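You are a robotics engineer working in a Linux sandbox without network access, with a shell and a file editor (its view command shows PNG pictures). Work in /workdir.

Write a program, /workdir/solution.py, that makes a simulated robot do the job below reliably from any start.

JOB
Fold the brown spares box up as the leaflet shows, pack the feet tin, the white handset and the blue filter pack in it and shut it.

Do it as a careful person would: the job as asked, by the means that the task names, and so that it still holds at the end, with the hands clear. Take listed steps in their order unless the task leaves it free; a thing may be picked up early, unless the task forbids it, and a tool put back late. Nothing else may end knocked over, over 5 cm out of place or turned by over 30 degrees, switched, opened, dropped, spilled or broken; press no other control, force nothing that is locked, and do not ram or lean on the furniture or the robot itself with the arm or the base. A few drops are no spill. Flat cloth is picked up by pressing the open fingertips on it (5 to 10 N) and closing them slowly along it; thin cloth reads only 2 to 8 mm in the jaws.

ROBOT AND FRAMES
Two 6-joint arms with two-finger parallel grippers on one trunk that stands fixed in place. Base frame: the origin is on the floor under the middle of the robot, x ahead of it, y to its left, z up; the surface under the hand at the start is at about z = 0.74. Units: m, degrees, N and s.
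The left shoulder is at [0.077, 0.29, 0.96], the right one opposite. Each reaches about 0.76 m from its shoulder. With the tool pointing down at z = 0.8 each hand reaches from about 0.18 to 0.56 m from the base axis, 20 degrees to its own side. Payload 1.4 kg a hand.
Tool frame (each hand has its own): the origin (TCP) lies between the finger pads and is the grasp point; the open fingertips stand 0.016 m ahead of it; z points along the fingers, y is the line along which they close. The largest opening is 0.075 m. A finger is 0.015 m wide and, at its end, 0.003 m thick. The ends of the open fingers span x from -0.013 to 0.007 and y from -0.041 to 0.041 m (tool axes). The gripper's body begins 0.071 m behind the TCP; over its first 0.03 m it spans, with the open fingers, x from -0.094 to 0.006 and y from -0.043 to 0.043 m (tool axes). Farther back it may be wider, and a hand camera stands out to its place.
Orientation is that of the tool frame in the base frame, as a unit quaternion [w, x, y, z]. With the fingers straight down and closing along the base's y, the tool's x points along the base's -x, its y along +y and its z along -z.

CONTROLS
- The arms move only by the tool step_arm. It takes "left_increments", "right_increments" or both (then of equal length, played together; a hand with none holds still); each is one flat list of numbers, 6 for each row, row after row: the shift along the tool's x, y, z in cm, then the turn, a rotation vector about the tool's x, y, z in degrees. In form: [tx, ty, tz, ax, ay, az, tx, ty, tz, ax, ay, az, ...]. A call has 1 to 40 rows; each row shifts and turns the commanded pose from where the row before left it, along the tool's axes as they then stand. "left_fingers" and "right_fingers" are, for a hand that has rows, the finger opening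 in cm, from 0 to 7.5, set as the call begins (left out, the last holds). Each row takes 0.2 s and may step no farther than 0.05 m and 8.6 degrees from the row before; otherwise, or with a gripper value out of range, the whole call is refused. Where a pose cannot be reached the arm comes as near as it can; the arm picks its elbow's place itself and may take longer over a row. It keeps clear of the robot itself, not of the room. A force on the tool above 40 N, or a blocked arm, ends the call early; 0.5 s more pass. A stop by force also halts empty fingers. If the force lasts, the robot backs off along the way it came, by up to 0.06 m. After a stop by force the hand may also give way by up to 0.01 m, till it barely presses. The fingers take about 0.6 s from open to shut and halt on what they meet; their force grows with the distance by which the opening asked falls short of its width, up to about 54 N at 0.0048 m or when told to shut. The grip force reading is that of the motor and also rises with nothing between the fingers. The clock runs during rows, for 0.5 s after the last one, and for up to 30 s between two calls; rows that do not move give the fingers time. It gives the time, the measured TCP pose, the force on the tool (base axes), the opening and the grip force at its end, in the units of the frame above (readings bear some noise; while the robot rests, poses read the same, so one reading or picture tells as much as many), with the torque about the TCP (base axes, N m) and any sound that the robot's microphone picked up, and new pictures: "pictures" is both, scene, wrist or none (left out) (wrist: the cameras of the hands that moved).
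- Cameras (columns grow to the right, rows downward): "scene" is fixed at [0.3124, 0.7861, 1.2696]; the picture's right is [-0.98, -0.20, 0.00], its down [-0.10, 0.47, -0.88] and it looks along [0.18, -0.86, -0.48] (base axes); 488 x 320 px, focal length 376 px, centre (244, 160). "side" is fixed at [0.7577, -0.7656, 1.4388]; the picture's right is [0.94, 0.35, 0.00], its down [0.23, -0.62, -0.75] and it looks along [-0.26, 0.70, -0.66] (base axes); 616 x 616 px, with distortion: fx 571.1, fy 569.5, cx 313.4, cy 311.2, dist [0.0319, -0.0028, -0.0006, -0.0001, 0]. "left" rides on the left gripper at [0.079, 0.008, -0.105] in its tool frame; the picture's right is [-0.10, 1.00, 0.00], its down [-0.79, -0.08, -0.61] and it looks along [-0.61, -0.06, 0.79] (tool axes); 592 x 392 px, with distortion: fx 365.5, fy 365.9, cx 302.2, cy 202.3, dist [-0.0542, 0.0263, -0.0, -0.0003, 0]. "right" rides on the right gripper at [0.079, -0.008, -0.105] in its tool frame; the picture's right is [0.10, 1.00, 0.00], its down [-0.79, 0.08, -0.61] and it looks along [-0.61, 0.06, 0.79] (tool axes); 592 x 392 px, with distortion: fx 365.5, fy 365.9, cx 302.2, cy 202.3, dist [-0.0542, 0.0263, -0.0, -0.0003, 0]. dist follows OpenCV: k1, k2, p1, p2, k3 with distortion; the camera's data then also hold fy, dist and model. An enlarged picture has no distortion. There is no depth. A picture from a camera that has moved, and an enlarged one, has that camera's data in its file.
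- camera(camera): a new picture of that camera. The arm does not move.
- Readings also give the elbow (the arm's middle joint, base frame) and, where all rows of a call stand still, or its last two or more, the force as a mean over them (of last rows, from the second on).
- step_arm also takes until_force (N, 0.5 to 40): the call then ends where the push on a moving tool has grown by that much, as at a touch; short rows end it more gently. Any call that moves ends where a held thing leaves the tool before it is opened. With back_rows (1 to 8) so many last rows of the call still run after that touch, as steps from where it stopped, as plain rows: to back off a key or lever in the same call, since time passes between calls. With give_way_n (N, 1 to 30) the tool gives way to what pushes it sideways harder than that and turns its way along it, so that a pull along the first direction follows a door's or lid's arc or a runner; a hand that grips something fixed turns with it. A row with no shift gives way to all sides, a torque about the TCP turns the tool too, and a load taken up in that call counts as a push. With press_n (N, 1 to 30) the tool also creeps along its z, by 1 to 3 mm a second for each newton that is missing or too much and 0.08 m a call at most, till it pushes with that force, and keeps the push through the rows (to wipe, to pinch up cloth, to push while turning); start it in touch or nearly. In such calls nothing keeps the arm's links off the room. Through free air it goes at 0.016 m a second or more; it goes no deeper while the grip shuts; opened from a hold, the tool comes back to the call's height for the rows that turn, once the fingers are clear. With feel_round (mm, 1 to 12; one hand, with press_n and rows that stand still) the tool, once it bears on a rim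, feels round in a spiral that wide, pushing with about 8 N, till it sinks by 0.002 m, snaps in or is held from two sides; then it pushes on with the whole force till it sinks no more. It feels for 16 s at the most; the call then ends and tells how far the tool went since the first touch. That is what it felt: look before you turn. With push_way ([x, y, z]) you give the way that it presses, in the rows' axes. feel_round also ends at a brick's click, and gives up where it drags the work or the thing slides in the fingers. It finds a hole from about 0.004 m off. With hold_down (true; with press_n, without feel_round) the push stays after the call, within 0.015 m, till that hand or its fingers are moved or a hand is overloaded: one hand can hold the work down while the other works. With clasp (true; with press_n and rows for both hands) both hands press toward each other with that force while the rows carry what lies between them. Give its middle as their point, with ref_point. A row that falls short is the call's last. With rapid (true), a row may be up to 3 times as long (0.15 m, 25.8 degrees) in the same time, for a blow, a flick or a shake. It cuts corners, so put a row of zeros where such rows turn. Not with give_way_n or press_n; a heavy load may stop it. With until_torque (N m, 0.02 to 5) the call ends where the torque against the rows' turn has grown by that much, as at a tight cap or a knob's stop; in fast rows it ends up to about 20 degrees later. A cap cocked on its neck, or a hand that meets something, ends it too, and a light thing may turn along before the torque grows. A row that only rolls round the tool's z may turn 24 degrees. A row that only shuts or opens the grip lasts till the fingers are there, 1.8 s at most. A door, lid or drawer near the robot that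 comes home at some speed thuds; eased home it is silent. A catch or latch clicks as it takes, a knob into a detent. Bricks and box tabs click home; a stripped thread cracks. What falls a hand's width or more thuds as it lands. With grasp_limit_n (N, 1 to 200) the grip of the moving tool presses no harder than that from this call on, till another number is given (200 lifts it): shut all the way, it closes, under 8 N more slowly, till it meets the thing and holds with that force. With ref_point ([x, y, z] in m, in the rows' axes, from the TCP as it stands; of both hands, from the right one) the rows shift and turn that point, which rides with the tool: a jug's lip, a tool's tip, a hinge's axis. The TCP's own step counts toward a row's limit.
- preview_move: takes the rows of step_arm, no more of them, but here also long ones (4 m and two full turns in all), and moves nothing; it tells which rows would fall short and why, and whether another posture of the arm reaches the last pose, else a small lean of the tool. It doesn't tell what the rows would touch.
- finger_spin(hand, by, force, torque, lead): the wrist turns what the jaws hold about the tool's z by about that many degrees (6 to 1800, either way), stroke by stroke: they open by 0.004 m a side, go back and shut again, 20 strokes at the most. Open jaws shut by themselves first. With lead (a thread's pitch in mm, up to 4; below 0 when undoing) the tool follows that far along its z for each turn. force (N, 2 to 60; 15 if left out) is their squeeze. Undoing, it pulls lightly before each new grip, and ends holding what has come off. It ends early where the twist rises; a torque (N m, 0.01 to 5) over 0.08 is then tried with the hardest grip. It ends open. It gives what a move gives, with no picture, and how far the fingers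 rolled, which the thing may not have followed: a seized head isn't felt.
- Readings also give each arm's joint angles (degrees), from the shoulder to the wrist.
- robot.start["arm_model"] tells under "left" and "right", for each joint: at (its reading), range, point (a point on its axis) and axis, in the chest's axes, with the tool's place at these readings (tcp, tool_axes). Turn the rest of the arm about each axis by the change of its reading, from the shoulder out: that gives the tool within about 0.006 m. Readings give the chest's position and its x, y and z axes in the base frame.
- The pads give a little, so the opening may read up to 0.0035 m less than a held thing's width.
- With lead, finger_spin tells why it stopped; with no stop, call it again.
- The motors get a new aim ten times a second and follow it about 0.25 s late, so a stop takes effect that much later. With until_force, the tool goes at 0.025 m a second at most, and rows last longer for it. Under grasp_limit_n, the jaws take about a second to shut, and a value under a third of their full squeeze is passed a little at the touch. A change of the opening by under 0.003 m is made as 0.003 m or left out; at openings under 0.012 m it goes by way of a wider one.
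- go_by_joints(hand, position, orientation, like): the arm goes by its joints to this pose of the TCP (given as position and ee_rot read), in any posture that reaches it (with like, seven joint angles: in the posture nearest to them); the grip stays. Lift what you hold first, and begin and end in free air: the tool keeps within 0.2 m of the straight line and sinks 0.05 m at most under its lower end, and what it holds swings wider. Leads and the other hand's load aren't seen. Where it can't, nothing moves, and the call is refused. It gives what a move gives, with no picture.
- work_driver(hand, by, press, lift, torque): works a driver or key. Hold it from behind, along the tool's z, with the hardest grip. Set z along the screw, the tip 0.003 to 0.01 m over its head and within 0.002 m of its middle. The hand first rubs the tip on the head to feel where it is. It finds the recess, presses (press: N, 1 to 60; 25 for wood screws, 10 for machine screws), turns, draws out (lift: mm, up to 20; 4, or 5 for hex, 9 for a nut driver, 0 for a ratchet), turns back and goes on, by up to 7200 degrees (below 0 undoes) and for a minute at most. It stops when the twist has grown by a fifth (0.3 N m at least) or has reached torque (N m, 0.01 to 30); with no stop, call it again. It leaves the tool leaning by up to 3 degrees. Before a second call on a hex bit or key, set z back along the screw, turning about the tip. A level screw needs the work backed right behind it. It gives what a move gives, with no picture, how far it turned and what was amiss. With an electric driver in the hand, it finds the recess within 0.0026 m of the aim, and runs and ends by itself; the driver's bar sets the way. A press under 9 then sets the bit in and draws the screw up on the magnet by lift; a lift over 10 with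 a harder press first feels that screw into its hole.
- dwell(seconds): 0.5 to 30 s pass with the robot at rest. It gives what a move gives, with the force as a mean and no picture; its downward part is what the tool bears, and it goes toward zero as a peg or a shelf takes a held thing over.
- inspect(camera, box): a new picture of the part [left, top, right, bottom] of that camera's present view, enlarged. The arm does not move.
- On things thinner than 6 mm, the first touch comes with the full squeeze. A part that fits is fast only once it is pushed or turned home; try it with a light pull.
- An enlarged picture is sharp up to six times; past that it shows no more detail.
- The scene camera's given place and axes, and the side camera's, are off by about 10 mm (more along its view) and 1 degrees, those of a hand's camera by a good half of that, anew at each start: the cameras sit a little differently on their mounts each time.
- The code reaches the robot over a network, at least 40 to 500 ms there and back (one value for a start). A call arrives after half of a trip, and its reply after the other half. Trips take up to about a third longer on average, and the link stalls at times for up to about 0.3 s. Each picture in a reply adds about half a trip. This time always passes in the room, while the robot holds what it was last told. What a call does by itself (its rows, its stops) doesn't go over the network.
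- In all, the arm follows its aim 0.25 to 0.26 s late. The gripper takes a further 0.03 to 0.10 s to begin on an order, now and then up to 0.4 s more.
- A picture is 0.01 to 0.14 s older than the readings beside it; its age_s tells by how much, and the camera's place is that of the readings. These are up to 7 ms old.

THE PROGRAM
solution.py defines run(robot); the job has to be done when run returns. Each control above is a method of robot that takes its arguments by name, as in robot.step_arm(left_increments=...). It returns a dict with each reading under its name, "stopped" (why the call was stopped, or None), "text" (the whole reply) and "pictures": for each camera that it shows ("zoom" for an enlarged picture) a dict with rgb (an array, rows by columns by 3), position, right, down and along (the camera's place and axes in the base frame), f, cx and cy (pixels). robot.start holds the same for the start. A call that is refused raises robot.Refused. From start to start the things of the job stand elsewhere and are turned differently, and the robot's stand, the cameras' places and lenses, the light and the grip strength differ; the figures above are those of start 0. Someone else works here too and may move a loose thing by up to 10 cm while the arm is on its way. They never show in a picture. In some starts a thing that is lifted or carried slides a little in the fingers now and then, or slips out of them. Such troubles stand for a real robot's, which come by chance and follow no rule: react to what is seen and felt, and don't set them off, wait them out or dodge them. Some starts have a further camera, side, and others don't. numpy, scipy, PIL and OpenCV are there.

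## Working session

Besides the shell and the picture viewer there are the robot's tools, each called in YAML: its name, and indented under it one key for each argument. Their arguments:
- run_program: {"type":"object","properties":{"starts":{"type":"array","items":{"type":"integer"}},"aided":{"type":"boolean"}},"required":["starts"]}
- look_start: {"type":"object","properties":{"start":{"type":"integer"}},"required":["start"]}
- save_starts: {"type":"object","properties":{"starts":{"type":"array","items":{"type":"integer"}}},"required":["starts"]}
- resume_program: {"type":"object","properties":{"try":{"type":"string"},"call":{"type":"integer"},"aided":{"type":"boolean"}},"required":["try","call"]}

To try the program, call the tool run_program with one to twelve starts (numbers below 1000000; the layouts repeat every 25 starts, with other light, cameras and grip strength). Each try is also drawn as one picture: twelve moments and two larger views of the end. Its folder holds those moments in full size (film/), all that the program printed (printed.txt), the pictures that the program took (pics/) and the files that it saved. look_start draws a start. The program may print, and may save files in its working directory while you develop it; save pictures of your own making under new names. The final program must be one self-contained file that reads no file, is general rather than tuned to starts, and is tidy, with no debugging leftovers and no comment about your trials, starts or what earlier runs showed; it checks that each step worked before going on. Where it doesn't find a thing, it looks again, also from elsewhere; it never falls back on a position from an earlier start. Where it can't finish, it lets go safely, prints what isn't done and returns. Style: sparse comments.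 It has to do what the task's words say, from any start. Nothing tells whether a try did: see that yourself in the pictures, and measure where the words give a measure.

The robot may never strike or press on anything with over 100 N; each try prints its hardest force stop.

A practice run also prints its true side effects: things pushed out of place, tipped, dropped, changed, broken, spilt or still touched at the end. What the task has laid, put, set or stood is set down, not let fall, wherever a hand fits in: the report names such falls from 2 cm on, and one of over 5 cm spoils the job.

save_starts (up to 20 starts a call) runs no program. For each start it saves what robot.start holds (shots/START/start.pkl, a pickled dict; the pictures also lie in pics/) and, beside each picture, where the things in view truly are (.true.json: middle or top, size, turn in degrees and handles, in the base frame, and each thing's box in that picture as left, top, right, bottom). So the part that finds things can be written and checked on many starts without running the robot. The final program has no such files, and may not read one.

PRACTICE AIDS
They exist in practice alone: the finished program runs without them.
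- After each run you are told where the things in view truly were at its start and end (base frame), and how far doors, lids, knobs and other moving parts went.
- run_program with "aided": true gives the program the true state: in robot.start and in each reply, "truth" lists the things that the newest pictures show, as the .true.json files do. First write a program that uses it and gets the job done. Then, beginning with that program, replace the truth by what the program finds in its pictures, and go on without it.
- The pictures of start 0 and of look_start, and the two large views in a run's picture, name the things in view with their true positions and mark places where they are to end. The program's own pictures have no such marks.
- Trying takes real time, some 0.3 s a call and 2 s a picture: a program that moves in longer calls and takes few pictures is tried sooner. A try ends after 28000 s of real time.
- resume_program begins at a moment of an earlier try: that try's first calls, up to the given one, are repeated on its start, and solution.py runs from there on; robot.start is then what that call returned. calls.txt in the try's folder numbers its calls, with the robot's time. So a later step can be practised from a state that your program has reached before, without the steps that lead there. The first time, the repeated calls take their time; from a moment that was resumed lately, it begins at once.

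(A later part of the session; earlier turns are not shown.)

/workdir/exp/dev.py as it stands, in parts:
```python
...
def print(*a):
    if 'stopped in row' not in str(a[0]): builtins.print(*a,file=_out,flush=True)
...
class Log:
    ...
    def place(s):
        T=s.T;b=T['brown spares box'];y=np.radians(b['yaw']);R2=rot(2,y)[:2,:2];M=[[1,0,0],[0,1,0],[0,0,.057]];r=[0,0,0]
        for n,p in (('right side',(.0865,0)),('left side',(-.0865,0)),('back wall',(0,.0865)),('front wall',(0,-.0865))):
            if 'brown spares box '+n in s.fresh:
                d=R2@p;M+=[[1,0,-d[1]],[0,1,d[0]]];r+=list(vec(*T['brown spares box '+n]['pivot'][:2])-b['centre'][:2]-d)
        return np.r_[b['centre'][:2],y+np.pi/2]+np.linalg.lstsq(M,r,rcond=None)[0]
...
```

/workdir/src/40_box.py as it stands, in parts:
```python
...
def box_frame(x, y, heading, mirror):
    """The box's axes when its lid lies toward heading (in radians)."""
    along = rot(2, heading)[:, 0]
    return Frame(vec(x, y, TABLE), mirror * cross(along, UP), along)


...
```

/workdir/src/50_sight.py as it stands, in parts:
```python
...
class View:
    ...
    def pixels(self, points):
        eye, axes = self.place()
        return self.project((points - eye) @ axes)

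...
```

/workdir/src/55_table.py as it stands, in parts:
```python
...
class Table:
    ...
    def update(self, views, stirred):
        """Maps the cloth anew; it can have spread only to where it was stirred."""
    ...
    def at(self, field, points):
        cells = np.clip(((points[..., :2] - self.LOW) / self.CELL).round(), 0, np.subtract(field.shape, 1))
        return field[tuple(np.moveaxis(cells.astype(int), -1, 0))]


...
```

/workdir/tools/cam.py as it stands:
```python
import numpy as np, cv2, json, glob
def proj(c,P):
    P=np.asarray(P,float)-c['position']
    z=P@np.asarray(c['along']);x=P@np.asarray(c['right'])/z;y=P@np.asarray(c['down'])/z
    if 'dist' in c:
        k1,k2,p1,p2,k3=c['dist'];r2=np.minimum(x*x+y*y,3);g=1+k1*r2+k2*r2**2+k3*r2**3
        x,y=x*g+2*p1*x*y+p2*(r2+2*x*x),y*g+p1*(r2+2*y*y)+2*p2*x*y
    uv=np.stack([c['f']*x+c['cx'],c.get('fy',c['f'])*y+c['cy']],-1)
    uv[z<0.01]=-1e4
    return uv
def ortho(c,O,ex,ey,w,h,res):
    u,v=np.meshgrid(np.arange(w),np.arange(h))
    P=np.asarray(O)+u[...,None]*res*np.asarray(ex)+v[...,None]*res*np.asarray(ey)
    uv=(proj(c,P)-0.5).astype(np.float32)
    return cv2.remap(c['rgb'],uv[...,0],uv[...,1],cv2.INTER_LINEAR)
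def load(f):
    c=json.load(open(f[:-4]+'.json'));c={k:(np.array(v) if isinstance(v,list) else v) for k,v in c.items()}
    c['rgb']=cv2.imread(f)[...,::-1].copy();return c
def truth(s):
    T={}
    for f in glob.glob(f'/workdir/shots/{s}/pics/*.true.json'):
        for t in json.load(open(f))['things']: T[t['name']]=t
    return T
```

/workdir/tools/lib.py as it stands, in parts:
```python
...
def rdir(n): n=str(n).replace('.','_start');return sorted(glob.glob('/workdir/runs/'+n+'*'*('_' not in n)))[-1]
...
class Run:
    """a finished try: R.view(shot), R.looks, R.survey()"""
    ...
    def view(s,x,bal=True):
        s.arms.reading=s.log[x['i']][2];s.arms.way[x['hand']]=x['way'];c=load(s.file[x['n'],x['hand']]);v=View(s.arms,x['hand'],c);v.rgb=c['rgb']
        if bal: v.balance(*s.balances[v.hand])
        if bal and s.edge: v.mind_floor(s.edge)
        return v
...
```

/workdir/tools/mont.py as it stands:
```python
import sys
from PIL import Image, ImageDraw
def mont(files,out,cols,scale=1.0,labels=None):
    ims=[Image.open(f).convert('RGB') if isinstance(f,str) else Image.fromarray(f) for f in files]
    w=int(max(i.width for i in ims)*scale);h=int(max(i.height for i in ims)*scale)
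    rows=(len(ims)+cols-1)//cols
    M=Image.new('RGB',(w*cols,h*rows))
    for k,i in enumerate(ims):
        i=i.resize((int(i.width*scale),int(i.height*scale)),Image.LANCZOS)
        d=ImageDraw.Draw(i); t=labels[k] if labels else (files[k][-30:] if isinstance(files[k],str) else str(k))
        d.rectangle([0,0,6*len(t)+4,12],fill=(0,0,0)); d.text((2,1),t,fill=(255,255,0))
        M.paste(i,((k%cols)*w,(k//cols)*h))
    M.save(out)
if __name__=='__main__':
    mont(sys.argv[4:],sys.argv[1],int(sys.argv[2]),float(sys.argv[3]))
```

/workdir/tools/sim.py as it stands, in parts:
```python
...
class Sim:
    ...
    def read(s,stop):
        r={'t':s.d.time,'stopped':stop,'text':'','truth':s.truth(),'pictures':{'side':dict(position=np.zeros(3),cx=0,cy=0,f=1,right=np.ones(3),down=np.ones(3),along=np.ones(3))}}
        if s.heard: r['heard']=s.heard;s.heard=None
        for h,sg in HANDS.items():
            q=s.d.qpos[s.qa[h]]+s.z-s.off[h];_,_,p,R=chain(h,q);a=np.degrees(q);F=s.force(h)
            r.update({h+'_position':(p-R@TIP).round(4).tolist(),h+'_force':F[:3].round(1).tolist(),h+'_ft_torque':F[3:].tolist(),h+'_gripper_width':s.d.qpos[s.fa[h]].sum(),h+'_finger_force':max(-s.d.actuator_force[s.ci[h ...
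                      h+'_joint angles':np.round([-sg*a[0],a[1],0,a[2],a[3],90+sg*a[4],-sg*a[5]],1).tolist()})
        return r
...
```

```bash
cd /workdir && cp old/solution_062.py solution.py; for s in 25 27 60 44 45 40; do echo "--- $s"; cat runs/064_start$s/out.txt; done
```

```text
--- 25
found 462,-46,-67.7 agree 0.98 451,-47,-68.0 edge 0.283 tin=408,306,0 hand=654,61,-153 pack=676,-429,111
== survey 15 1min
15 slide 422,-26,-73.4 > at=426,-22,-71.2   
26 tug 603,-164,1 at 616,-161,1 > at=427,-23,-71.2   
== free 52 7min
end 16:33 16:40 52 cpu 14 at=428,-23,-71.5 wF=1
--- 27
found 485,-99,-63.1 agree 0.99 486,-96,-63.0 edge 0.271 tin=345,264,0 hand=560,229,44 pack=680,-518,120
== survey 15 1min
15 slide 445,-79,-68.8 > at=452,-79,-68.8   
26 tug 596,-153,1 at 625,-167,1 > at=452,-77,-68.2   
   STOP [('tug', 1397)] +67  the force on the tool passed its limit at 40 N (the
52 tug 603,-157,1 at 622,-170,1 > at=479,-88,-76.2  ORAN+11-5 FOLD-3-13 
   STOP [('tug', 1397)] +96  the force on the tool passed its limit at 40 N (the
81 tug 617,-161,1 at 646,-161,1 > at=509,-105,-83.9  ORAN+31-21 FOLD-5-27 
   STOP [('tug', 1397)] +125  the force on the tool passed its limit at 40 N (the
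110 tug 633,-195,1 at 664,-194,1 > at=533,-125,-94.2 !at-3,0,0.7 ORAN+50-45 FOLD-17-39 
   STOP [('tug', 1395)] +150  the arm was blocked (hand on something outside); th
139 tug 574,-317,1 at 661,-272,1 > at=525,-115,-96.8   
FAILED REAL TIME LIMIT
end 16:33 17:20 174 cpu 23 at=527,-115,-96.9 eNf=1 sF=2 wF=1
--- 60
found 328,-69,96.9 agree 0.99 336,-61,98.0 edge 0.136 tin=220,354,0 hand=416,318,-120 pack=630,-333,168
== survey 15 1min
15 tug 459,-76,1 at 478,-77,1 > at=326,-71,96.5   
== free 41 7min
end 16:34 16:41 41 cpu 13 at=326,-71,96.6 front=-1 sF=1
--- 44
found 441,117,-69.4 agree 0.99 454,121,-69.0 edge 0.262 tin=382,432,0 hand=518,433,64 pack=649,-272,159
== survey 15 1min
15 slide 401,97,-75.1 > at=397,92,-74.4   
25 tug 556,-58,1 at 577,-53,1 > at=396,92,-74.3   
== free 50 8min
end 16:34 16:42 50 cpu 13 at=397,91,-74.6
--- 45
found 313,-92,105.6 agree 0.99 316,-91,106.1 edge 0.142 tin=252,310,0 hand=418,245,-10 pack=628,-357,132
== survey 15 1min
15 tug 466,-168,1 at 484,-161,1 > at=312,-92,105.7  ORAN+29-26 
41 slide 292,-102,100.0 > at=296,-103,101.3   
== free 52 8min
end 16:33 16:42 52 cpu 16 at=295,-103,100.8 sF=1 eFf=1
--- 40
found 434,-9,-92.7 agree 0.99 435,-9,-93.2 edge 0.223 tin=396,290,0 hand=515,375,-170 pack=636,-350,52
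== survey 15 1min
15 slide 394,11,-89.8 > at=400,13,-90.2   
== free 26 2min
end 16:33 16:35 26 cpu 11 at=400,13,-90.3
```

```bash
cd /workdir && cat /tmp/z.py /tmp/h.py /tmp/m.py tools/calls.py; ls runs/064_start27 runs/064_start27/pics | head -80
```

```text
exec(open('/workdir/tools/lib.py').read())
# z.py run x y half : close views of a spot from the last view of each look
R=Run(sys.argv[1]);x,y,half=map(float,sys.argv[2:5]);ims=[];L=[]
want=[int(a) for a in sys.argv[5:]]
for s in R.shots:
    if want and s['n'] not in want: continue
    v=R.view(s);c=v.pixels(vec(x,y,TABLE)[None])[0];d=np.linalg.norm(v.place()[0]-vec(x,y,TABLE));r=half*365/d
    if not(20<c[0]<572 and 20<c[1]<330) or d>.42: continue
    M=np.float32([[150/r,0,150-c[0]*150/r],[0,150/r,150-c[1]*150/r]]);ims.append(cv2.warpAffine(v.rgb,M,(300,300),flags=cv2.INTER_CUBIC));L.append('%d %s %.2f'%(s['n'],s['hand'],d))
mont(ims,'view/a.png',6,1,L)
exec(open('/tmp/tins.py').read().split("if __name__")[0])
R=Run(sys.argv[1]);a,b=map(int,sys.argv[2:4]);t={'h':Handset,'t':Tin,'p':Pack}[sys.argv[4]]();A=R.arms;ims=[];L=[]
for i in range(a,b+1):
    n,k,r=R.log[i];A.reading=r;o=[]
    for h in HANDS:
        if h+'_increments' in k:
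            A.way[h]=np.zeros(6);p,M=A.pose(h);o.append('%s %s z%s w%.0f F%s'%(h[0],(1000*(p-TABLE*UP)).round(),M[:,2].round(1),A.opening(h),np.round(r[h+'_force'])))
    print(i,n[:4],*o,(true_thing(R,i,t)*(1000,1000,1)).round() if 'truth' in r and any(d['name']==t.name for d in r['truth']) else '')
for s in R.shots:
    if a<=s['i']<=b and (len(sys.argv)<6 or str(s['i'])+s['hand'][0] in sys.argv[5:]): ims.append(R.view(s).rgb);L.append('%d %s'%(s['i'],s['hand']))
mont(ims,'view/a.png',4,.6,L)
exec(open('/workdir/tools/lib.py').read())
import zlib
ims=[];L=[]
for n in sys.argv[1:]:
    n,k=(n+':').split(':')[:2]
    M=pickle.load(open(rdir(n)+'/marks.pkl','rb'));k=(int(k) if k.isdigit() else k) or 'survey'
    m=pickle.loads(zlib.decompress(M[k]));edge,top,cloth=m['table']
    b=Box();b.__dict__.update(m['box'])
    im=np.zeros(top.shape+(3,),np.uint8);im[top]=170;im[cloth]=(230,100,30);K=2
    im=cv2.resize(im,None,fx=K,fy=K,interpolation=cv2.INTER_NEAREST)
    px=lambda p:tuple(np.int32(((p[1::-1]-Table.LOW[::-1])/Table.CELL+.5)*K).tolist())
    for p in b.rim(): cv2.circle(im,px(p),1,(120,70,0),-1)
    for t,p in zip((Tin(),Handset(),Pack()),m['things']):
        if p is not None:
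            for q in t.outline(p): cv2.circle(im,px(q),1,(0,0,255),-1)
    for x in (.2,.3,.4,.5,.6): cv2.line(im,px(vec(x,-.65)),px(vec(x,.6)),(0,200,0),1)
    cv2.line(im,px(vec(.1,0)),px(vec(.85,0)),(0,200,0),1)
    ims.append(im[::-1,::-1].copy());L.append(n+' '+str(k))
mont(ims,'view/a.png',3,.7,L)
exec(open('/workdir/tools/lib.py').read())
# calls.py run a b [panel names]: tips in the box frame as then believed
R=Run(sys.argv[1]);a,b=map(int,sys.argv[2:4]);l=([l for l in R.looks if l['n']>a]+[{**R.looks[-1],'before':R.looks[-1]['after']}])[0];B=box_frame(*l['before'][0],l['mirror']);n0=R.shots[0]['n']-R.shots[0]['i'];A=R.arms;A.cal=l['cal'];T={}
for i,(n,k,r) in enumerate(R.log):
    T.update({t['name'][17:]:t for t in r.get('truth',[]) if t['name'].startswith('brown')})
    if n!='step_arm' or not a<=i+n0<=b: continue
    A.reading=r;o=[]
    for h in HANDS:
        if h+'_increments' in k:
            A.way[h]=np.zeros(6);p,M=A.pose(h);z=M[:,2]@B.axes
            o.append('%s %s ln%.0f,%.0f w%.1f%s g%.0f F%s'%(h[0],','.join('%.1f'%v for v in B.local(p)),*np.degrees(np.arctan2(z[:2],-z[2])),A.opening(h),'(%.0f)'%(10*k[h+'_fingers']) if h+'_fingers' in k else '',r[h+'_finger_force'],','.join('%.0f'%v for v in r[h+'_force']@B.axes)))
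    if not o: continue
    print(i+n0,*o,*['%.0f'%T[x]['now'] for x in sys.argv[4:]],r.get('heard') or '')
runs/064_start27:
calls.txt
film
film.png
log.pkl
looks.pkl
marks.pkl
out.txt
pics
printed.txt
solution.py

runs/064_start27/pics:
000_left.json
000_left.png
000_right.json
000_right.png
000_scene.json
000_scene.png
000_side.json
000_side.png
003_left.json
003_left.png
003_right.json
003_right.png
004_left.json
004_left.png
004_right.json
004_right.png
006_left.json
006_left.png
006_right.json
006_right.png
007_left.json
007_left.png
007_right.json
007_right.png
009_left.json
009_left.png
009_right.json
009_right.png
010_left.json
010_left.png
010_right.json
010_right.png
012_left.json
012_left.png
012_right.json
012_right.png
013_left.json
013_left.png
013_right.json
013_right.png
015_left.json
015_left.png
015_right.json
015_right.png
016_left.json
016_left.png
016_right.json
016_right.png
018_left.json
018_left.png
018_right.json
018_right.png
019_left.json
019_left.png
019_right.json
019_right.png
021_left.json
021_left.png
021_right.json
021_right.png
029_left.json
029_left.png
029_right.json
029_right.png
031_left.json
031_left.png
031_right.json
```

View /workdir/runs/064_start27/film.png

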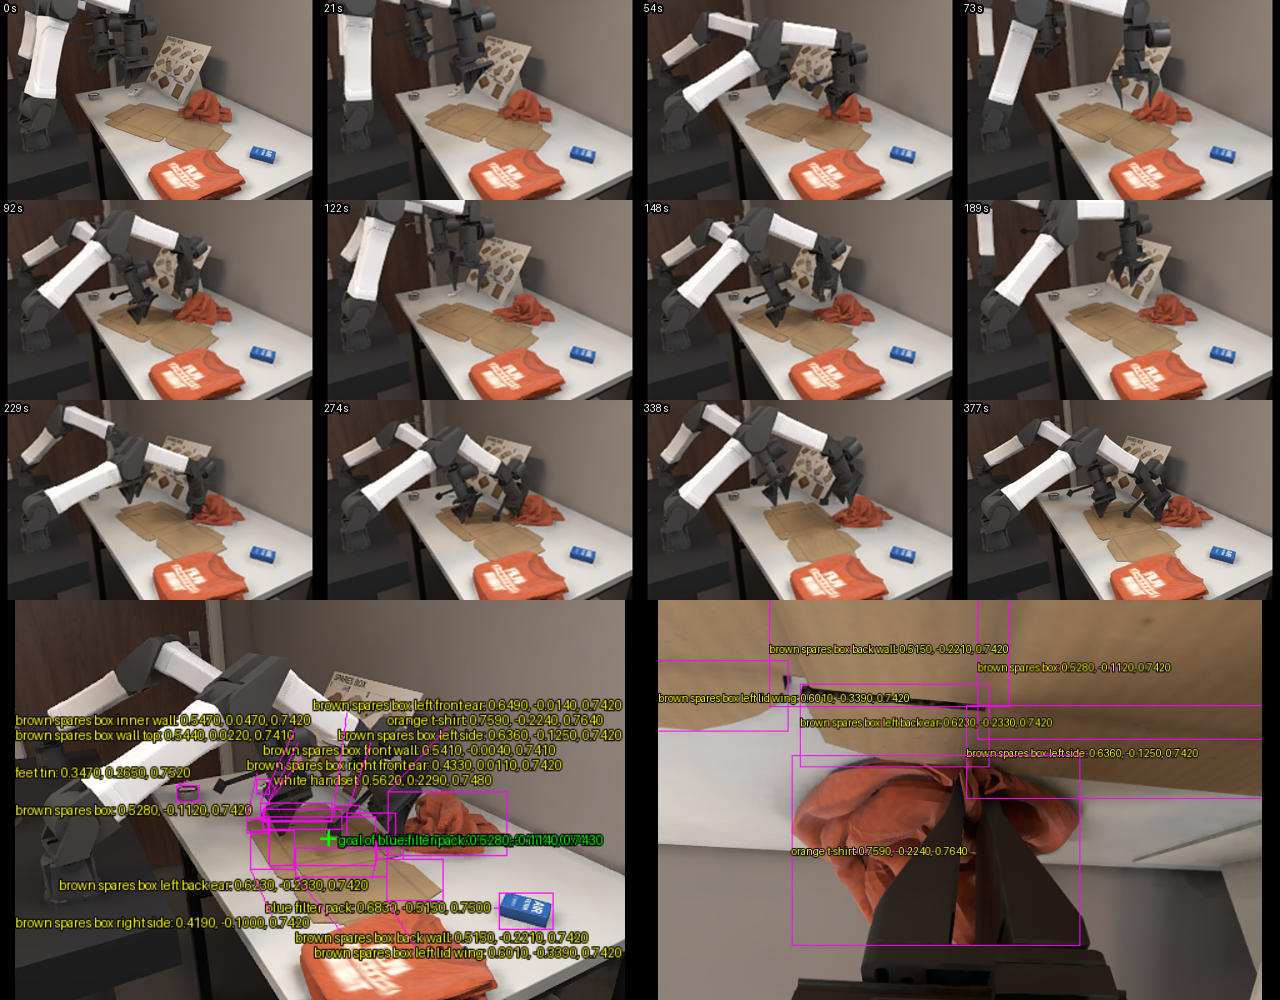

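```bash
cd /workdir && python3 tools/calls.py 064.27 26 72 "left back ear" "left side" | cut -c1-150; python3 /tmp/z.py 064.27 0.61 -0.16 0.05
```

```text
26 r -38.6,150.2,170.9 ln-13,2 w74.9(75) g0 F3,-1,-1 0 2 
27 r 212.9,209.4,189.2 ln1,0 w74.9 g0 F-2,0,0 0 2 
28 l 13.8,13.1,98.2 ln-8,22 w60.0(60) g0 F2,-5,-0 0 2 
29 l 14.7,15.1,12.8 ln-8,22 w60.0 g0 F-0,0,1 0 2 
30 l 14.4,17.5,4.5 ln-8,23 w60.0 g0 F-0,-0,3 0 2 
31 l 18.6,10.4,-7.6 ln-7,22 w60.0 g0 F1,-5,27 0 3 
32 r -127.0,145.3,90.3 ln-33,-18 w45.1(45) g0 F4,-1,-0 0 3 
33 r -131.5,143.8,22.0 ln-34,-19 w45.1 g0 F-0,-1,1 0 3 
34 r -136.4,144.2,13.6 ln-35,-19 w45.1 g0 F-0,1,3 0 3 
35 r -134.1,145.6,10.2 ln-34,-19 w45.1 g0 F2,0,4 -0 3 
36 r -133.3,146.0,7.8 ln-34,-18 w7.7(0) g15 F3,-1,4 -0 3 
37 l 24.3,9.4,-9.1 ln-6,22 w60.0 g0 F-5,1,30 -0 3 
38 r -148.8,162.3,16.7 ln-35,-18 w7.4 g14 F4,-2,1 -0 3 
39 r -167.0,186.6,24.2 ln-37,-17 w7.4 g14 F6,-3,0 -0 3 
40 r -163.0,174.1,12.2 ln-34,-19 w7.2 g14 F4,-2,2 -0 3 
41 r -161.1,174.2,13.1 ln-34,-19 w45.4(45) g0 F6,-1,0 -0 3 
42 r -148.2,159.4,111.8 ln-34,-18 w45.4 g0 F-1,0,0 -0 3 
43 r -124.4,234.1,123.9 ln-35,-18 w45.4 g0 F6,-3,-0 -0 3 
44 l 13.4,21.8,9.7 ln-8,25 w60.0 g0 F1,-4,0 -0 2 
45 l 13.4,21.9,9.9 ln-8,25 w74.9(75) g0 F1,-2,-0 -0 2 
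46 l 15.4,10.4,100.2 ln-8,25 w74.9 g0 F-0,1,-2 -0 2 
47 l -45.8,-139.0,187.1 ln-4,6 w74.9(75) g0 F-0,1,-1 r 111.8,149.6,192.4 ln-0,0 w74.9(75) g0 F-3,1,0 -0 2 
48 l -39.3,-221.4,187.8 ln-1,1 w74.9(75) g0 F-2,3,1 r 156.0,302.6,194.1 ln0,0 w74.9(75) g0 F3,-2,-1 -0 2 
51 l -39.6,-446.7,191.1 ln0,-1 w74.9 g0 F-3,0,1 -0 2 
52 r -10.2,130.4,174.4 ln-8,1 w74.9(75) g0 F5,-1,-0 -0 2 
53 r 213.0,207.5,191.2 ln1,-0 w74.9 g0 F-2,1,0 -0 2 
54 l 36.6,19.3,99.3 ln-11,21 w60.0(60) g0 F2,-4,-1 -0 2 
55 l 36.7,18.0,12.0 ln-11,21 w60.0 g0 F-1,-0,1 -0 2 
56 l 34.6,23.5,4.2 ln-12,22 w60.0 g0 F1,-1,2 -0 2 
57 l 40.6,17.3,-7.5 ln-10,20 w60.0 g0 F0,-4,28 0 2 
58 r -118.9,144.8,89.4 ln-33,-18 w45.1(45) g0 F4,-1,-0 0 2 
59 r -124.1,144.2,16.5 ln-33,-19 w45.1 g0 F-1,-1,2 0 2 
60 r -128.4,144.6,7.2 ln-34,-19 w45.1 g0 F-0,1,3 0 2 
61 r -126.1,147.6,3.8 ln-34,-18 w45.1 g0 F0,-0,4 0 2 
62 r -125.9,148.9,2.9 ln-34,-18 w3.8(0) g15 F-1,0,5 -0 3 
63 l 47.0,16.7,-9.0 ln-9,20 w60.0 g0 F-5,2,30 -0 3 
64 r -137.8,151.9,10.7 ln-33,-20 w3.8 g14 F6,-4,1 -0 3 
65 r -146.9,156.9,9.6 ln-32,-20 w4.1 g15 F5,-5,-1 -0 3 
66 r -150.1,161.3,11.6 ln-32,-20 w4.3 g17 F13,-9,-1 -0 3 
67 r -152.7,163.5,19.2 ln-32,-20 w3.8 g14 F0,-0,-0 -0 2 
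68 l 38.0,29.4,4.6 ln-11,23 w60.0 g0 F0,1,2 -0 2 
69 l 38.7,29.9,4.7 ln-11,23 w74.9(75) g0 F0,0,1 -0 2 
70 l 40.8,14.3,88.4 ln-10,22 w74.9 g0 F1,-0,-2 -0 2 
71 r -152.5,161.1,18.8 ln-32,-20 w3.8 g14 F-1,-1,0 -0 2 
72 r -152.5,161.2,18.8 ln-32,-20 w33.8(34) g0 F-2,-1,0 -0 2 
```

View /workdir/view/a.png

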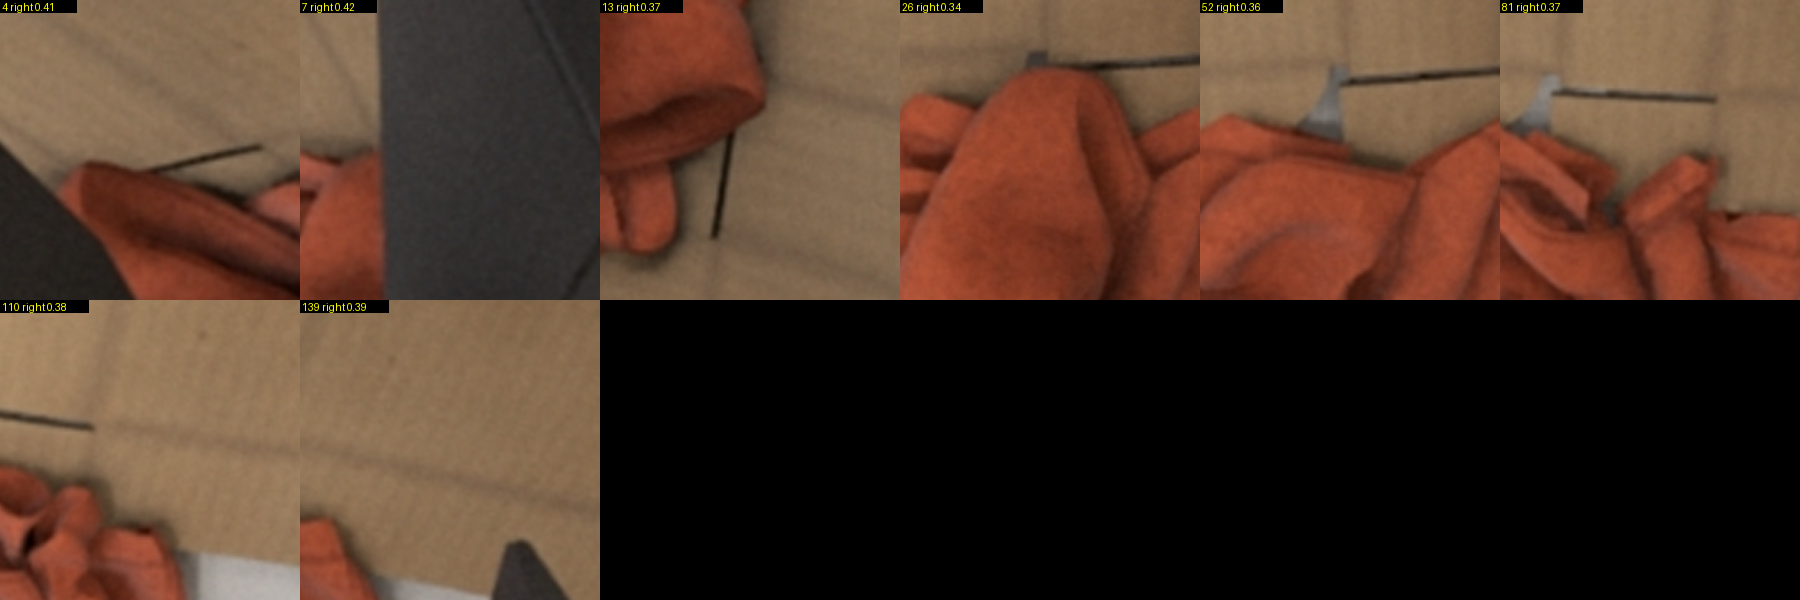

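```bash
cd /workdir && cat > /tmp/z2.py <<'E'
exec(open('/workdir/tools/lib.py').read())
R=Run(sys.argv[1]);x,y,half=map(float,sys.argv[2:5]);ims=[];L=[]
for s in R.shots:
    ls=[l for l in R.looks if l['n']>=s['n']-4]
    if s['n']<int(sys.argv[5]) or not ls: continue
    l=ls[0];B=box_frame(*l['after'][0],l['mirror']);P=B.at(x,y,2)
    v=R.view(s);c=v.pixels(P[None])[0];d=np.linalg.norm(v.place()[0]-P);r=half*365/d
    if not(20<c[0]<572 and 20<c[1]<330) or d>.42: continue
    M=np.float32([[200/r,0,200-c[0]*200/r],[0,200/r,200-c[1]*200/r]]);ims.append(cv2.warpAffine(v.rgb,M,(400,400),flags=cv2.INTER_CUBIC));L.append('%d %s %.2f'%(s['n'],s['hand'],d))
mont(ims[:12],'view/a.png',4,1,L[:12])
E
python3 /tmp/z2.py 064.27 -130 105 0.06 45; for s in 25 44 60 45; do echo $s; python3 tools/calls.py 064.$s 15 45 | grep -B0 -A7 "(0) g" | grep -v "g0" | cut -c1-100; done
```

```text
25
16 l 7.2,3.6,92.4 ln-3,0 w0.0(0) g37 F2,-4,-0 r -18.9,259.1,97.6 ln-2,1 w0.0(0) g36 F3,-1,0 
17 l 9.1,0.4,11.9 ln-2,0 w0.0 g38 F0,-0,1 r -15.3,258.1,7.3 ln-1,1 w0.0 g36 F3,-1,2 
18 l 9.3,-0.2,-0.2 ln-3,0 w0.0 g37 F-1,0,12 r -17.8,259.6,-0.1 ln-2,1 w0.0 g36 F3,-2,11 
19 l 38.2,-42.6,1.8 ln-2,1 w0.0 g37 F-3,5,10 r 39.4,219.4,0.7 ln-4,2 w0.0 g36 F-6,3,9 
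20 l 35.3,-38.7,103.7 ln-2,2 w0.0 g37 F1,-1,-1 r 41.2,219.7,102.7 ln-4,2 w0.0 g36 F0,1,-2 
--
36 r -140.8,183.0,2.7 ln-32,-18 w4.4(0) g54 F0,-1,5 
38 r -155.7,201.3,14.0 ln-32,-18 w4.4 g54 F4,-1,1 
39 r -182.5,235.3,30.1 ln-36,-15 w4.4 g54 F4,-2,1 
40 r -173.0,216.9,9.7 ln-33,-17 w4.4 g54 F5,-1,1 
44
16 l -7.2,-39.4,91.4 ln0,0 w0.0(0) g37 F3,-3,0 r -30.0,215.9,84.0 ln-1,1 w0.0(0) g42 F3,0,-1 
17 l -2.8,-41.7,14.8 ln1,-0 w0.0 g38 F0,-1,1 r -32.4,215.6,15.1 ln-2,0 w0.0 g42 F-1,0,2 
18 l -6.5,-38.8,0.5 ln0,0 w0.0 g37 F-1,-0,11 r -31.1,215.4,-3.8 ln-1,1 w0.0 g42 F-0,-1,11 
19 l 45.6,-23.6,1.6 ln2,1 w0.0 g37 F-5,-2,6 r 56.2,233.9,-1.4 ln-1,1 w0.0 g42 F-6,-1,8 
20 l 39.1,-23.6,103.0 ln1,1 w0.0 g37 F1,-1,-1 r 48.4,233.8,102.7 ln-2,1 w0.0 g43 F0,0,-1 
--
35 r -122.0,184.6,-1.3 ln-25,-8 w7.0(0) g12 F1,0,6 
37 r -131.8,198.8,5.2 ln-23,-9 w6.5 g8 F6,-1,0 
38 r -168.4,242.8,21.3 ln-28,-5 w6.0 g6 F5,0,0 
39 r -158.9,218.6,8.5 ln-26,-8 w6.0 g5 F5,2,0 
60
25 l -141.2,-26.9,1.4 ln-29,-4 w6.9(0) g11 F0,-1,6 
27 l -167.8,-3.6,5.6 ln-30,-3 w6.6 g10 F-1,-3,-0 
28 l -198.6,29.4,7.6 ln-32,2 w6.6 g9 F-2,-1,-2 
29 l -181.6,8.7,6.1 ln-30,-2 w6.6 g9 F-1,-1,-1 
45
24 r -144.0,-112.4,6.2 ln-14,0 w6.6(0) g11 F-1,0,3 
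26 r -150.7,-130.5,10.5 ln-13,-0 w6.6 g10 F5,2,1 
27 r -173.7,-168.0,20.7 ln-16,-4 w6.6 g10 F3,-1,0 
28 r -166.6,-155.3,10.1 ln-14,-1 w6.6 g10 F3,-0,1 
--
42 l -9.3,228.8,93.3 ln0,-0 w0.0(0) g42 F-1,-0,1 r 7.6,-28.8,93.1 ln0,1 w0.0(0) g44 F-3,-1,-1 
43 l -4.3,235.2,16.0 ln1,1 w0.0 g43 F-2,-0,2 r 13.1,-28.8,17.1 ln1,0 w0.0 g45 F-1,1,2 
44 l -6.2,231.7,1.3 ln0,0 w0.0 g44 F-1,2,10 r 10.0,-28.9,0.2 ln0,0 w0.0 g44 F-1,-1,11 
45 l -19.3,209.3,2.1 ln-0,-1 w0.0 g42 F1,4,4 r 38.3,-37.3,0.7 ln-1,0 w0.0 g45 F-5,-0,8 
```

View /workdir/view/a.png

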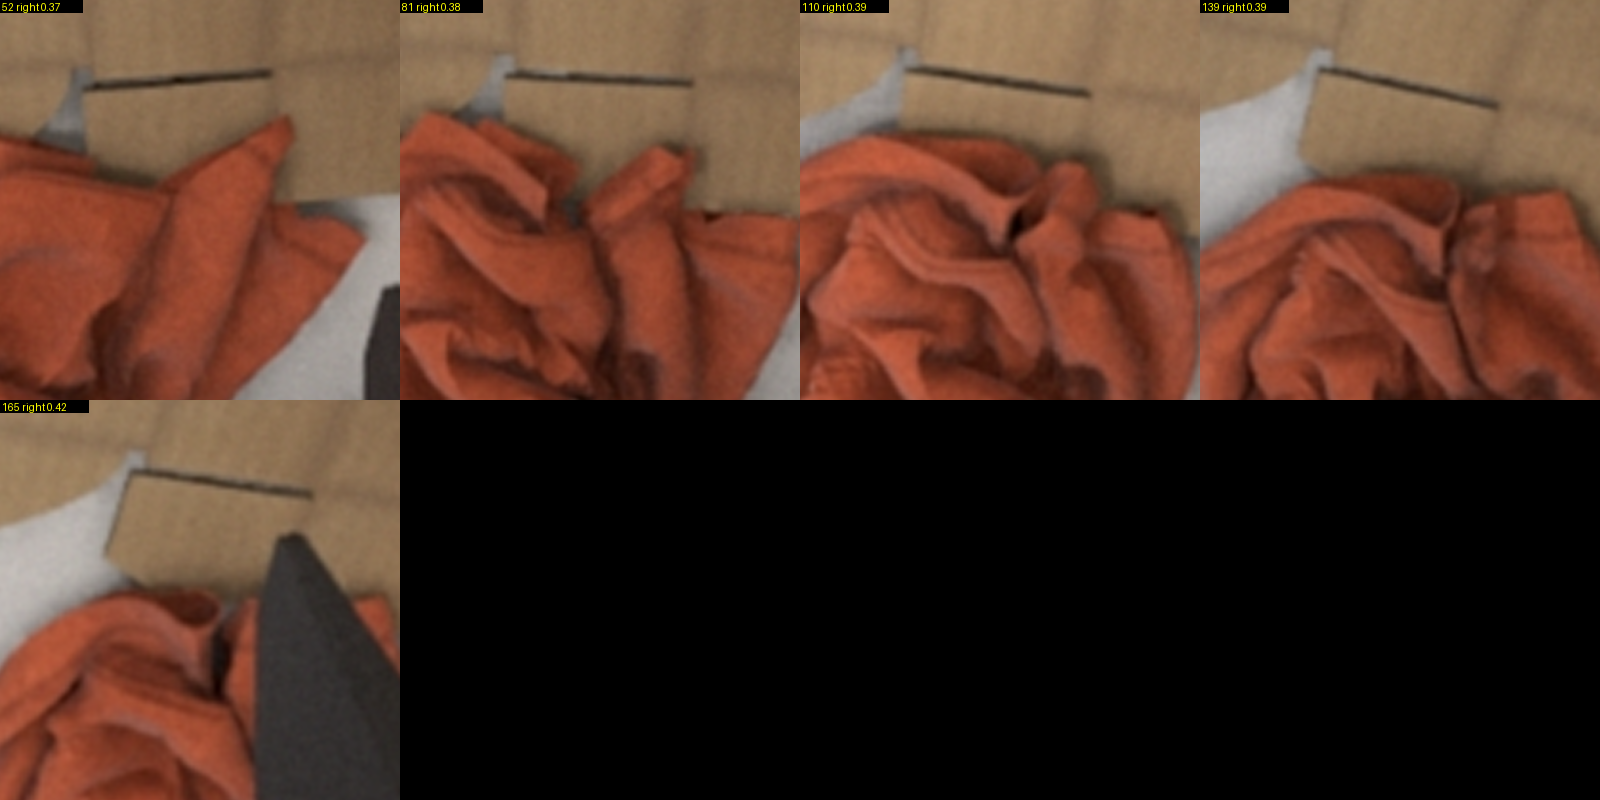

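```bash
cd /workdir && cat > /tmp/q.py <<'E'
exec(open('/workdir/tools/lib.py').read())
R=Run(sys.argv[1]);a,b=map(int,sys.argv[2:4]);T={}
for i,(n,k,r) in enumerate(R.log):
    T.update({t['name']:t for t in r.get('truth',[])})
    if not a<=i<=b or n!='step_arm': continue
    o=[]
    for nm in ('brown spares box','brown spares box left back ear','brown spares box back wall','orange t-shirt'):
        if nm in [t['name'] for t in r.get('truth',[])]: t=T[nm];o.append(nm[-8:]+' %.0f,%.0f'%tuple(1000*np.array(t.get('pivot',t['centre'])[:2])))
    print(i,'%.1f'%r['t'],'L',(1000*np.array(r['left_position'])).round(),np.round(r['left_force']),'R',(1000*np.array(r['right_position'])).round(),np.round(r['right_force']),*o,(r['stopped'] or '')[:150])
E
python3 /tmp/q.py 064.27 61 69;  python3 /tmp/q.py 064.27 90 97;python3 /tmp/q.py 064.27 119 126; python3 /tmp/q.py 064.27 145 151; python3 /tmp/q.py 064.27 168 175
```

```text
61 152.7 L [ 421. -109.  753.] [-2.  3. 27.] R [ 622. -171.  761.] [-0. -0.  4.] ares box 457,-78 back ear 589,-118 ack wall 487,-159  t-shirt 710,-179 
62 159.3 L [ 421. -109.  753.] [-2.  2. 27.] R [ 622. -172.  760.] [1. 0. 5.] ares box 457,-78 back ear 589,-118 ack wall 487,-159  t-shirt 708,-177 
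63 160.5 L [ 415. -111.  751.] [ 6. -0. 30.] R [ 622. -172.  760.] [ 0. -0.  5.] ares box 457,-78 back ear 589,-118 ack wall 487,-159  t-shirt 708,-177 
64 162.1 L [ 415. -111.  751.] [ 5. -1. 30.] R [ 635. -171.  768.] [-8.  2.  1.] ares box 457,-78 back ear 589,-118 ack wall 487,-159  t-shirt 711,-177 
65 163.7 L [ 415. -111.  751.] [ 7.  0. 31.] R [ 645. -172.  767.] [-6.  3. -1.] ares box 457,-78 back ear 589,-118 ack wall 487,-159  t-shirt 713,-177 
66 165.1 L [ 415. -111.  751.] [ 6.  1. 30.] R [ 650. -175.  769.] [-16.   4.  -1.] ares box 457,-78 back ear 589,-118 ack wall 487,-159  t-shirt 714,-177 
67 166.4 L [ 427. -118.  763.] [ 1. -2.  3.] R [ 653. -176.  777.] [-0.  0. -0.] ares box 475,-88 back ear 602,-142 ack wall 496,-172  t-shirt 723,-182 stopped in row 4 (left hand): the force on the tool passed its limit at 40 N (the readings are from after the stop); the commanded pose is now the mea
68 167.5 L [ 428. -119.  764.] [ 0. -1.  2.] R [ 652. -175.  777.] [1. 0. 0.] ares box 475,-88 back ear 602,-142 ack wall 496,-172  t-shirt 723,-182 
69 168.9 L [ 427. -119.  764.] [-0. -0.  1.] R [ 652. -175.  777.] [ 0. -0.  1.] ares box 479,-85 back ear 606,-138 ack wall 501,-169  t-shirt 723,-181 
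90 209.7 L [434. -81. 752.] [-4.  3. 27.] R [ 644. -156.  761.] [-0. -1.  3.] ares box 482,-86 back ear 608,-141 ack wall 502,-170  t-shirt 721,-183 
91 216.3 L [434. -81. 752.] [-3.  4. 28.] R [ 642. -155.  759.] [-0. -0.  7.] ares box 482,-86 back ear 608,-141 ack wall 502,-170  t-shirt 719,-180 
92 217.5 L [428. -82. 751.] [ 6. -2. 32.] R [ 642. -155.  759.] [-0.  1.  6.] ares box 482,-86 back ear 608,-141 ack wall 502,-170  t-shirt 719,-180 
93 219.3 L [428. -82. 751.] [ 4. -3. 32.] R [ 648. -158.  763.] [-9.  1.  1.] ares box 482,-86 back ear 608,-141 ack wall 502,-170  t-shirt 720,-179 
94 220.9 L [428. -82. 751.] [ 5. -2. 31.] R [ 653. -161.  762.] [-14.   3.   1.] ares box 482,-86 back ear 608,-141 ack wall 502,-170  t-shirt 721,-179 
95 222.3 L [428. -82. 751.] [ 4. -2. 31.] R [ 656. -164.  763.] [-17.   6.   0.] ares box 482,-86 back ear 608,-141 ack wall 502,-170  t-shirt 722,-180 
96 223.7 L [434. -86. 758.] [ 2. -2. 18.] R [ 671. -180.  771.] [-1. -0.  1.] ares box 515,-106 back ear 634,-176 ack wall 525,-192  t-shirt 743,-198 stopped in row 4 (left hand): the force on the tool passed its limit at 40 N (the readings are from after the stop); the commanded pose is now the mea
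97 224.7 L [440. -89. 764.] [ 0. -0.  4.] R [ 669. -177.  771.] [ 0. -0. -1.] ares box 515,-106 back ear 634,-176 ack wall 525,-192  t-shirt 743,-197 
119 267.1 L [461. -98. 752.] [-2.  2. 27.] R [ 658. -192.  761.] [-0. -1.  3.] ares box 512,-105 back ear 628,-179 ack wall 519,-191  t-shirt 741,-200 
120 273.7 L [461. -98. 752.] [-0.  1. 28.] R [ 658. -191.  760.] [ 0. -0.  5.] ares box 512,-105 back ear 628,-179 ack wall 519,-191  t-shirt 740,-201 
121 274.9 L [455. -99. 749.] [ 4. -2. 31.] R [ 658. -191.  760.] [-0.  1.  5.] ares box 512,-105 back ear 628,-179 ack wall 519,-191  t-shirt 740,-201 
122 276.7 L [455. -99. 749.] [ 4. -0. 30.] R [ 672. -198.  767.] [-6. -0.  1.] ares box 512,-105 back ear 628,-179 ack wall 519,-191  t-shirt 746,-202 
123 278.3 L [456. -99. 749.] [ 4. -2. 31.] R [ 676. -202.  765.] [-10.   4.   1.] ares box 512,-105 back ear 628,-179 ack wall 519,-191  t-shirt 748,-203 
124 279.7 L [456. -99. 749.] [ 4. -2. 29.] R [ 679. -206.  766.] [-13.   6.   2.] ares box 512,-105 back ear 628,-179 ack wall 519,-191  t-shirt 749,-204 
125 280.8 L [ 468. -106.  762.] [-0. -0.  3.] R [ 687. -222.  769.] [-0. -1.  1.] ares box 546,-125 back ear 649,-215 ack wall 540,-211  t-shirt 764,-224 stopped in row 3 (left hand): the force on the tool passed its limit at 40 N (the readings are from after the stop); the commanded pose is now the mea
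126 281.8 L [ 469. -106.  763.] [-0.  2.  1.] R [ 686. -215.  769.] [ 3. -0.  0.] ares box 546,-124 back ear 649,-215 ack wall 540,-211  t-shirt 764,-221 
145 320.4 L [ 457. -175.  747.] [-6.  8. 29.] R [ 650. -270.  846.] [-4. -0. -1.] ares box 542,-126 back ear 641,-222 ack wall 532,-212  t-shirt 760,-224 
146 321.8 L [ 457. -175.  747.] [-6.  6. 30.] R [ 654. -265.  775.] [-0.  1.  2.] ares box 542,-126 back ear 641,-222 ack wall 532,-212  t-shirt 760,-224 
147 323.4 L [ 457. -175.  747.] [-5.  6. 30.] R [ 657. -265.  763.] [-0.  0.  2.] ares box 542,-126 back ear 641,-222 ack wall 532,-212  t-shirt 760,-224 
148 324.8 L [ 457. -175.  747.] [-5.  6. 28.] R [ 656. -266.  761.] [ 1. -2.  4.] ares box 542,-126 back ear 641,-222 ack wall 532,-212  t-shirt 760,-224 
149 327.2 L [ 457. -175.  747.] [-7.  6. 28.] R [ 655. -265.  760.] [ 2. -0.  5.] ares box 542,-126 back ear 641,-222 ack wall 532,-212  t-shirt 761,-225 
150 328.9 L [ 462. -179.  760.] [-2.  3.  1.] R [ 656. -265.  761.] [-0. -1.  2.] ares box 541,-126 back ear 641,-221 ack wall 531,-212  t-shirt 761,-225 stopped in row 3 (left hand): the arm was blocked (hand on something outside); the commanded pose is now the measured one
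151 329.9 L [ 462. -180.  764.] [-3.  2. -0.] R [ 657. -265.  761.] [ 0. -0.  1.] ares box 541,-125 back ear 640,-221 ack wall 531,-211  t-shirt 761,-225 
168 360.6 L [470. -38. 763.] [ 0. -0.  2.] R [ 481. -319.  945.] [-3.  0. -1.] ares box 528,-113 ack wall 518,-199 
169 363.6 L [465. -36. 757.] [ 2. -2. 28.] R [ 482. -319.  945.] [-3.  0. -0.] ares box 528,-113 ack wall 518,-199 
170 366.2 L [465. -36. 757.] [ 0. -2. 27.] R [ 652. -202.  851.] [-2.  1.  1.] ares box 528,-113 back ear 627,-208 ack wall 518,-199  t-shirt 759,-224 
171 367.6 L [465. -36. 757.] [ 0. -2. 28.] R [ 650. -203.  774.] [ 0. -0.  1.] ares box 528,-113 back ear 627,-208 ack wall 518,-199  t-shirt 759,-224 
172 369.2 L [466. -36. 756.] [ 1. -2. 28.] R [ 654. -203.  762.] [-1. -1.  0.] ares box 528,-113 back ear 627,-208 ack wall 518,-199  t-shirt 759,-224 
173 370.6 L [466. -36. 756.] [ 0. -1. 28.] R [ 652. -205.  758.] [0. 0. 5.] ares box 528,-113 back ear 627,-208 ack wall 518,-199  t-shirt 759,-224 
174 377.2 L [466. -36. 756.] [ 0. -1. 28.] R [ 652. -206.  758.] [1. 0. 7.] ares box 528,-112 back ear 627,-208 ack wall 518,-199  t-shirt 759,-224 
```

```bash
cd /workdir && cat > /tmp/sh.py <<'E'
exec(open('/workdir/tools/lib.py').read())
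for n in sys.argv[1:]:
    log=pickle.load(open(rdir(n)+'/log.pkl','rb'));o=[];last=None
    for i,(m,k,r) in enumerate(log):
        for t in r.get('truth',[]):
            if t['name']=='orange t-shirt':
                c=1000*np.array(t['centre'][:2])
                if last is None: first=last=c;o.append('%d:%.0f,%.0f'%(i,*c))
                elif np.hypot(*(c-last))>4: last=c;o.append('%d:%+.0f%+.0f'%(i,*(c-first)))
    print(n,*o)
E
python3 /tmp/sh.py 064.25 064.27 064.40 064.44 064.45 064.60; python3 /tmp/m.py 064.45 064.45:free 064.60 064.60:free 064.44 064.44:free
```

```text
064.25 26:704,-171 36:-5+1 38:-1-1 39:+17-9 40:+13-7
064.27 26:697,-171 38:+4-3 39:+16-8 62:+11-6 65:+16-6 67:+26-11 91:+22-9 96:+46-27 120:+43-30 122:+49-31 125:+67-53 131:+63-52
064.40 26:663,-121
064.44 25:686,-31 37:+1-4 38:+19-21 39:+15-16
064.45 8:563,-171 26:+5-7 27:+32-28 28:+29-25
064.60 17:563,-71 27:+11+9 28:+26+25 29:+23+20
```

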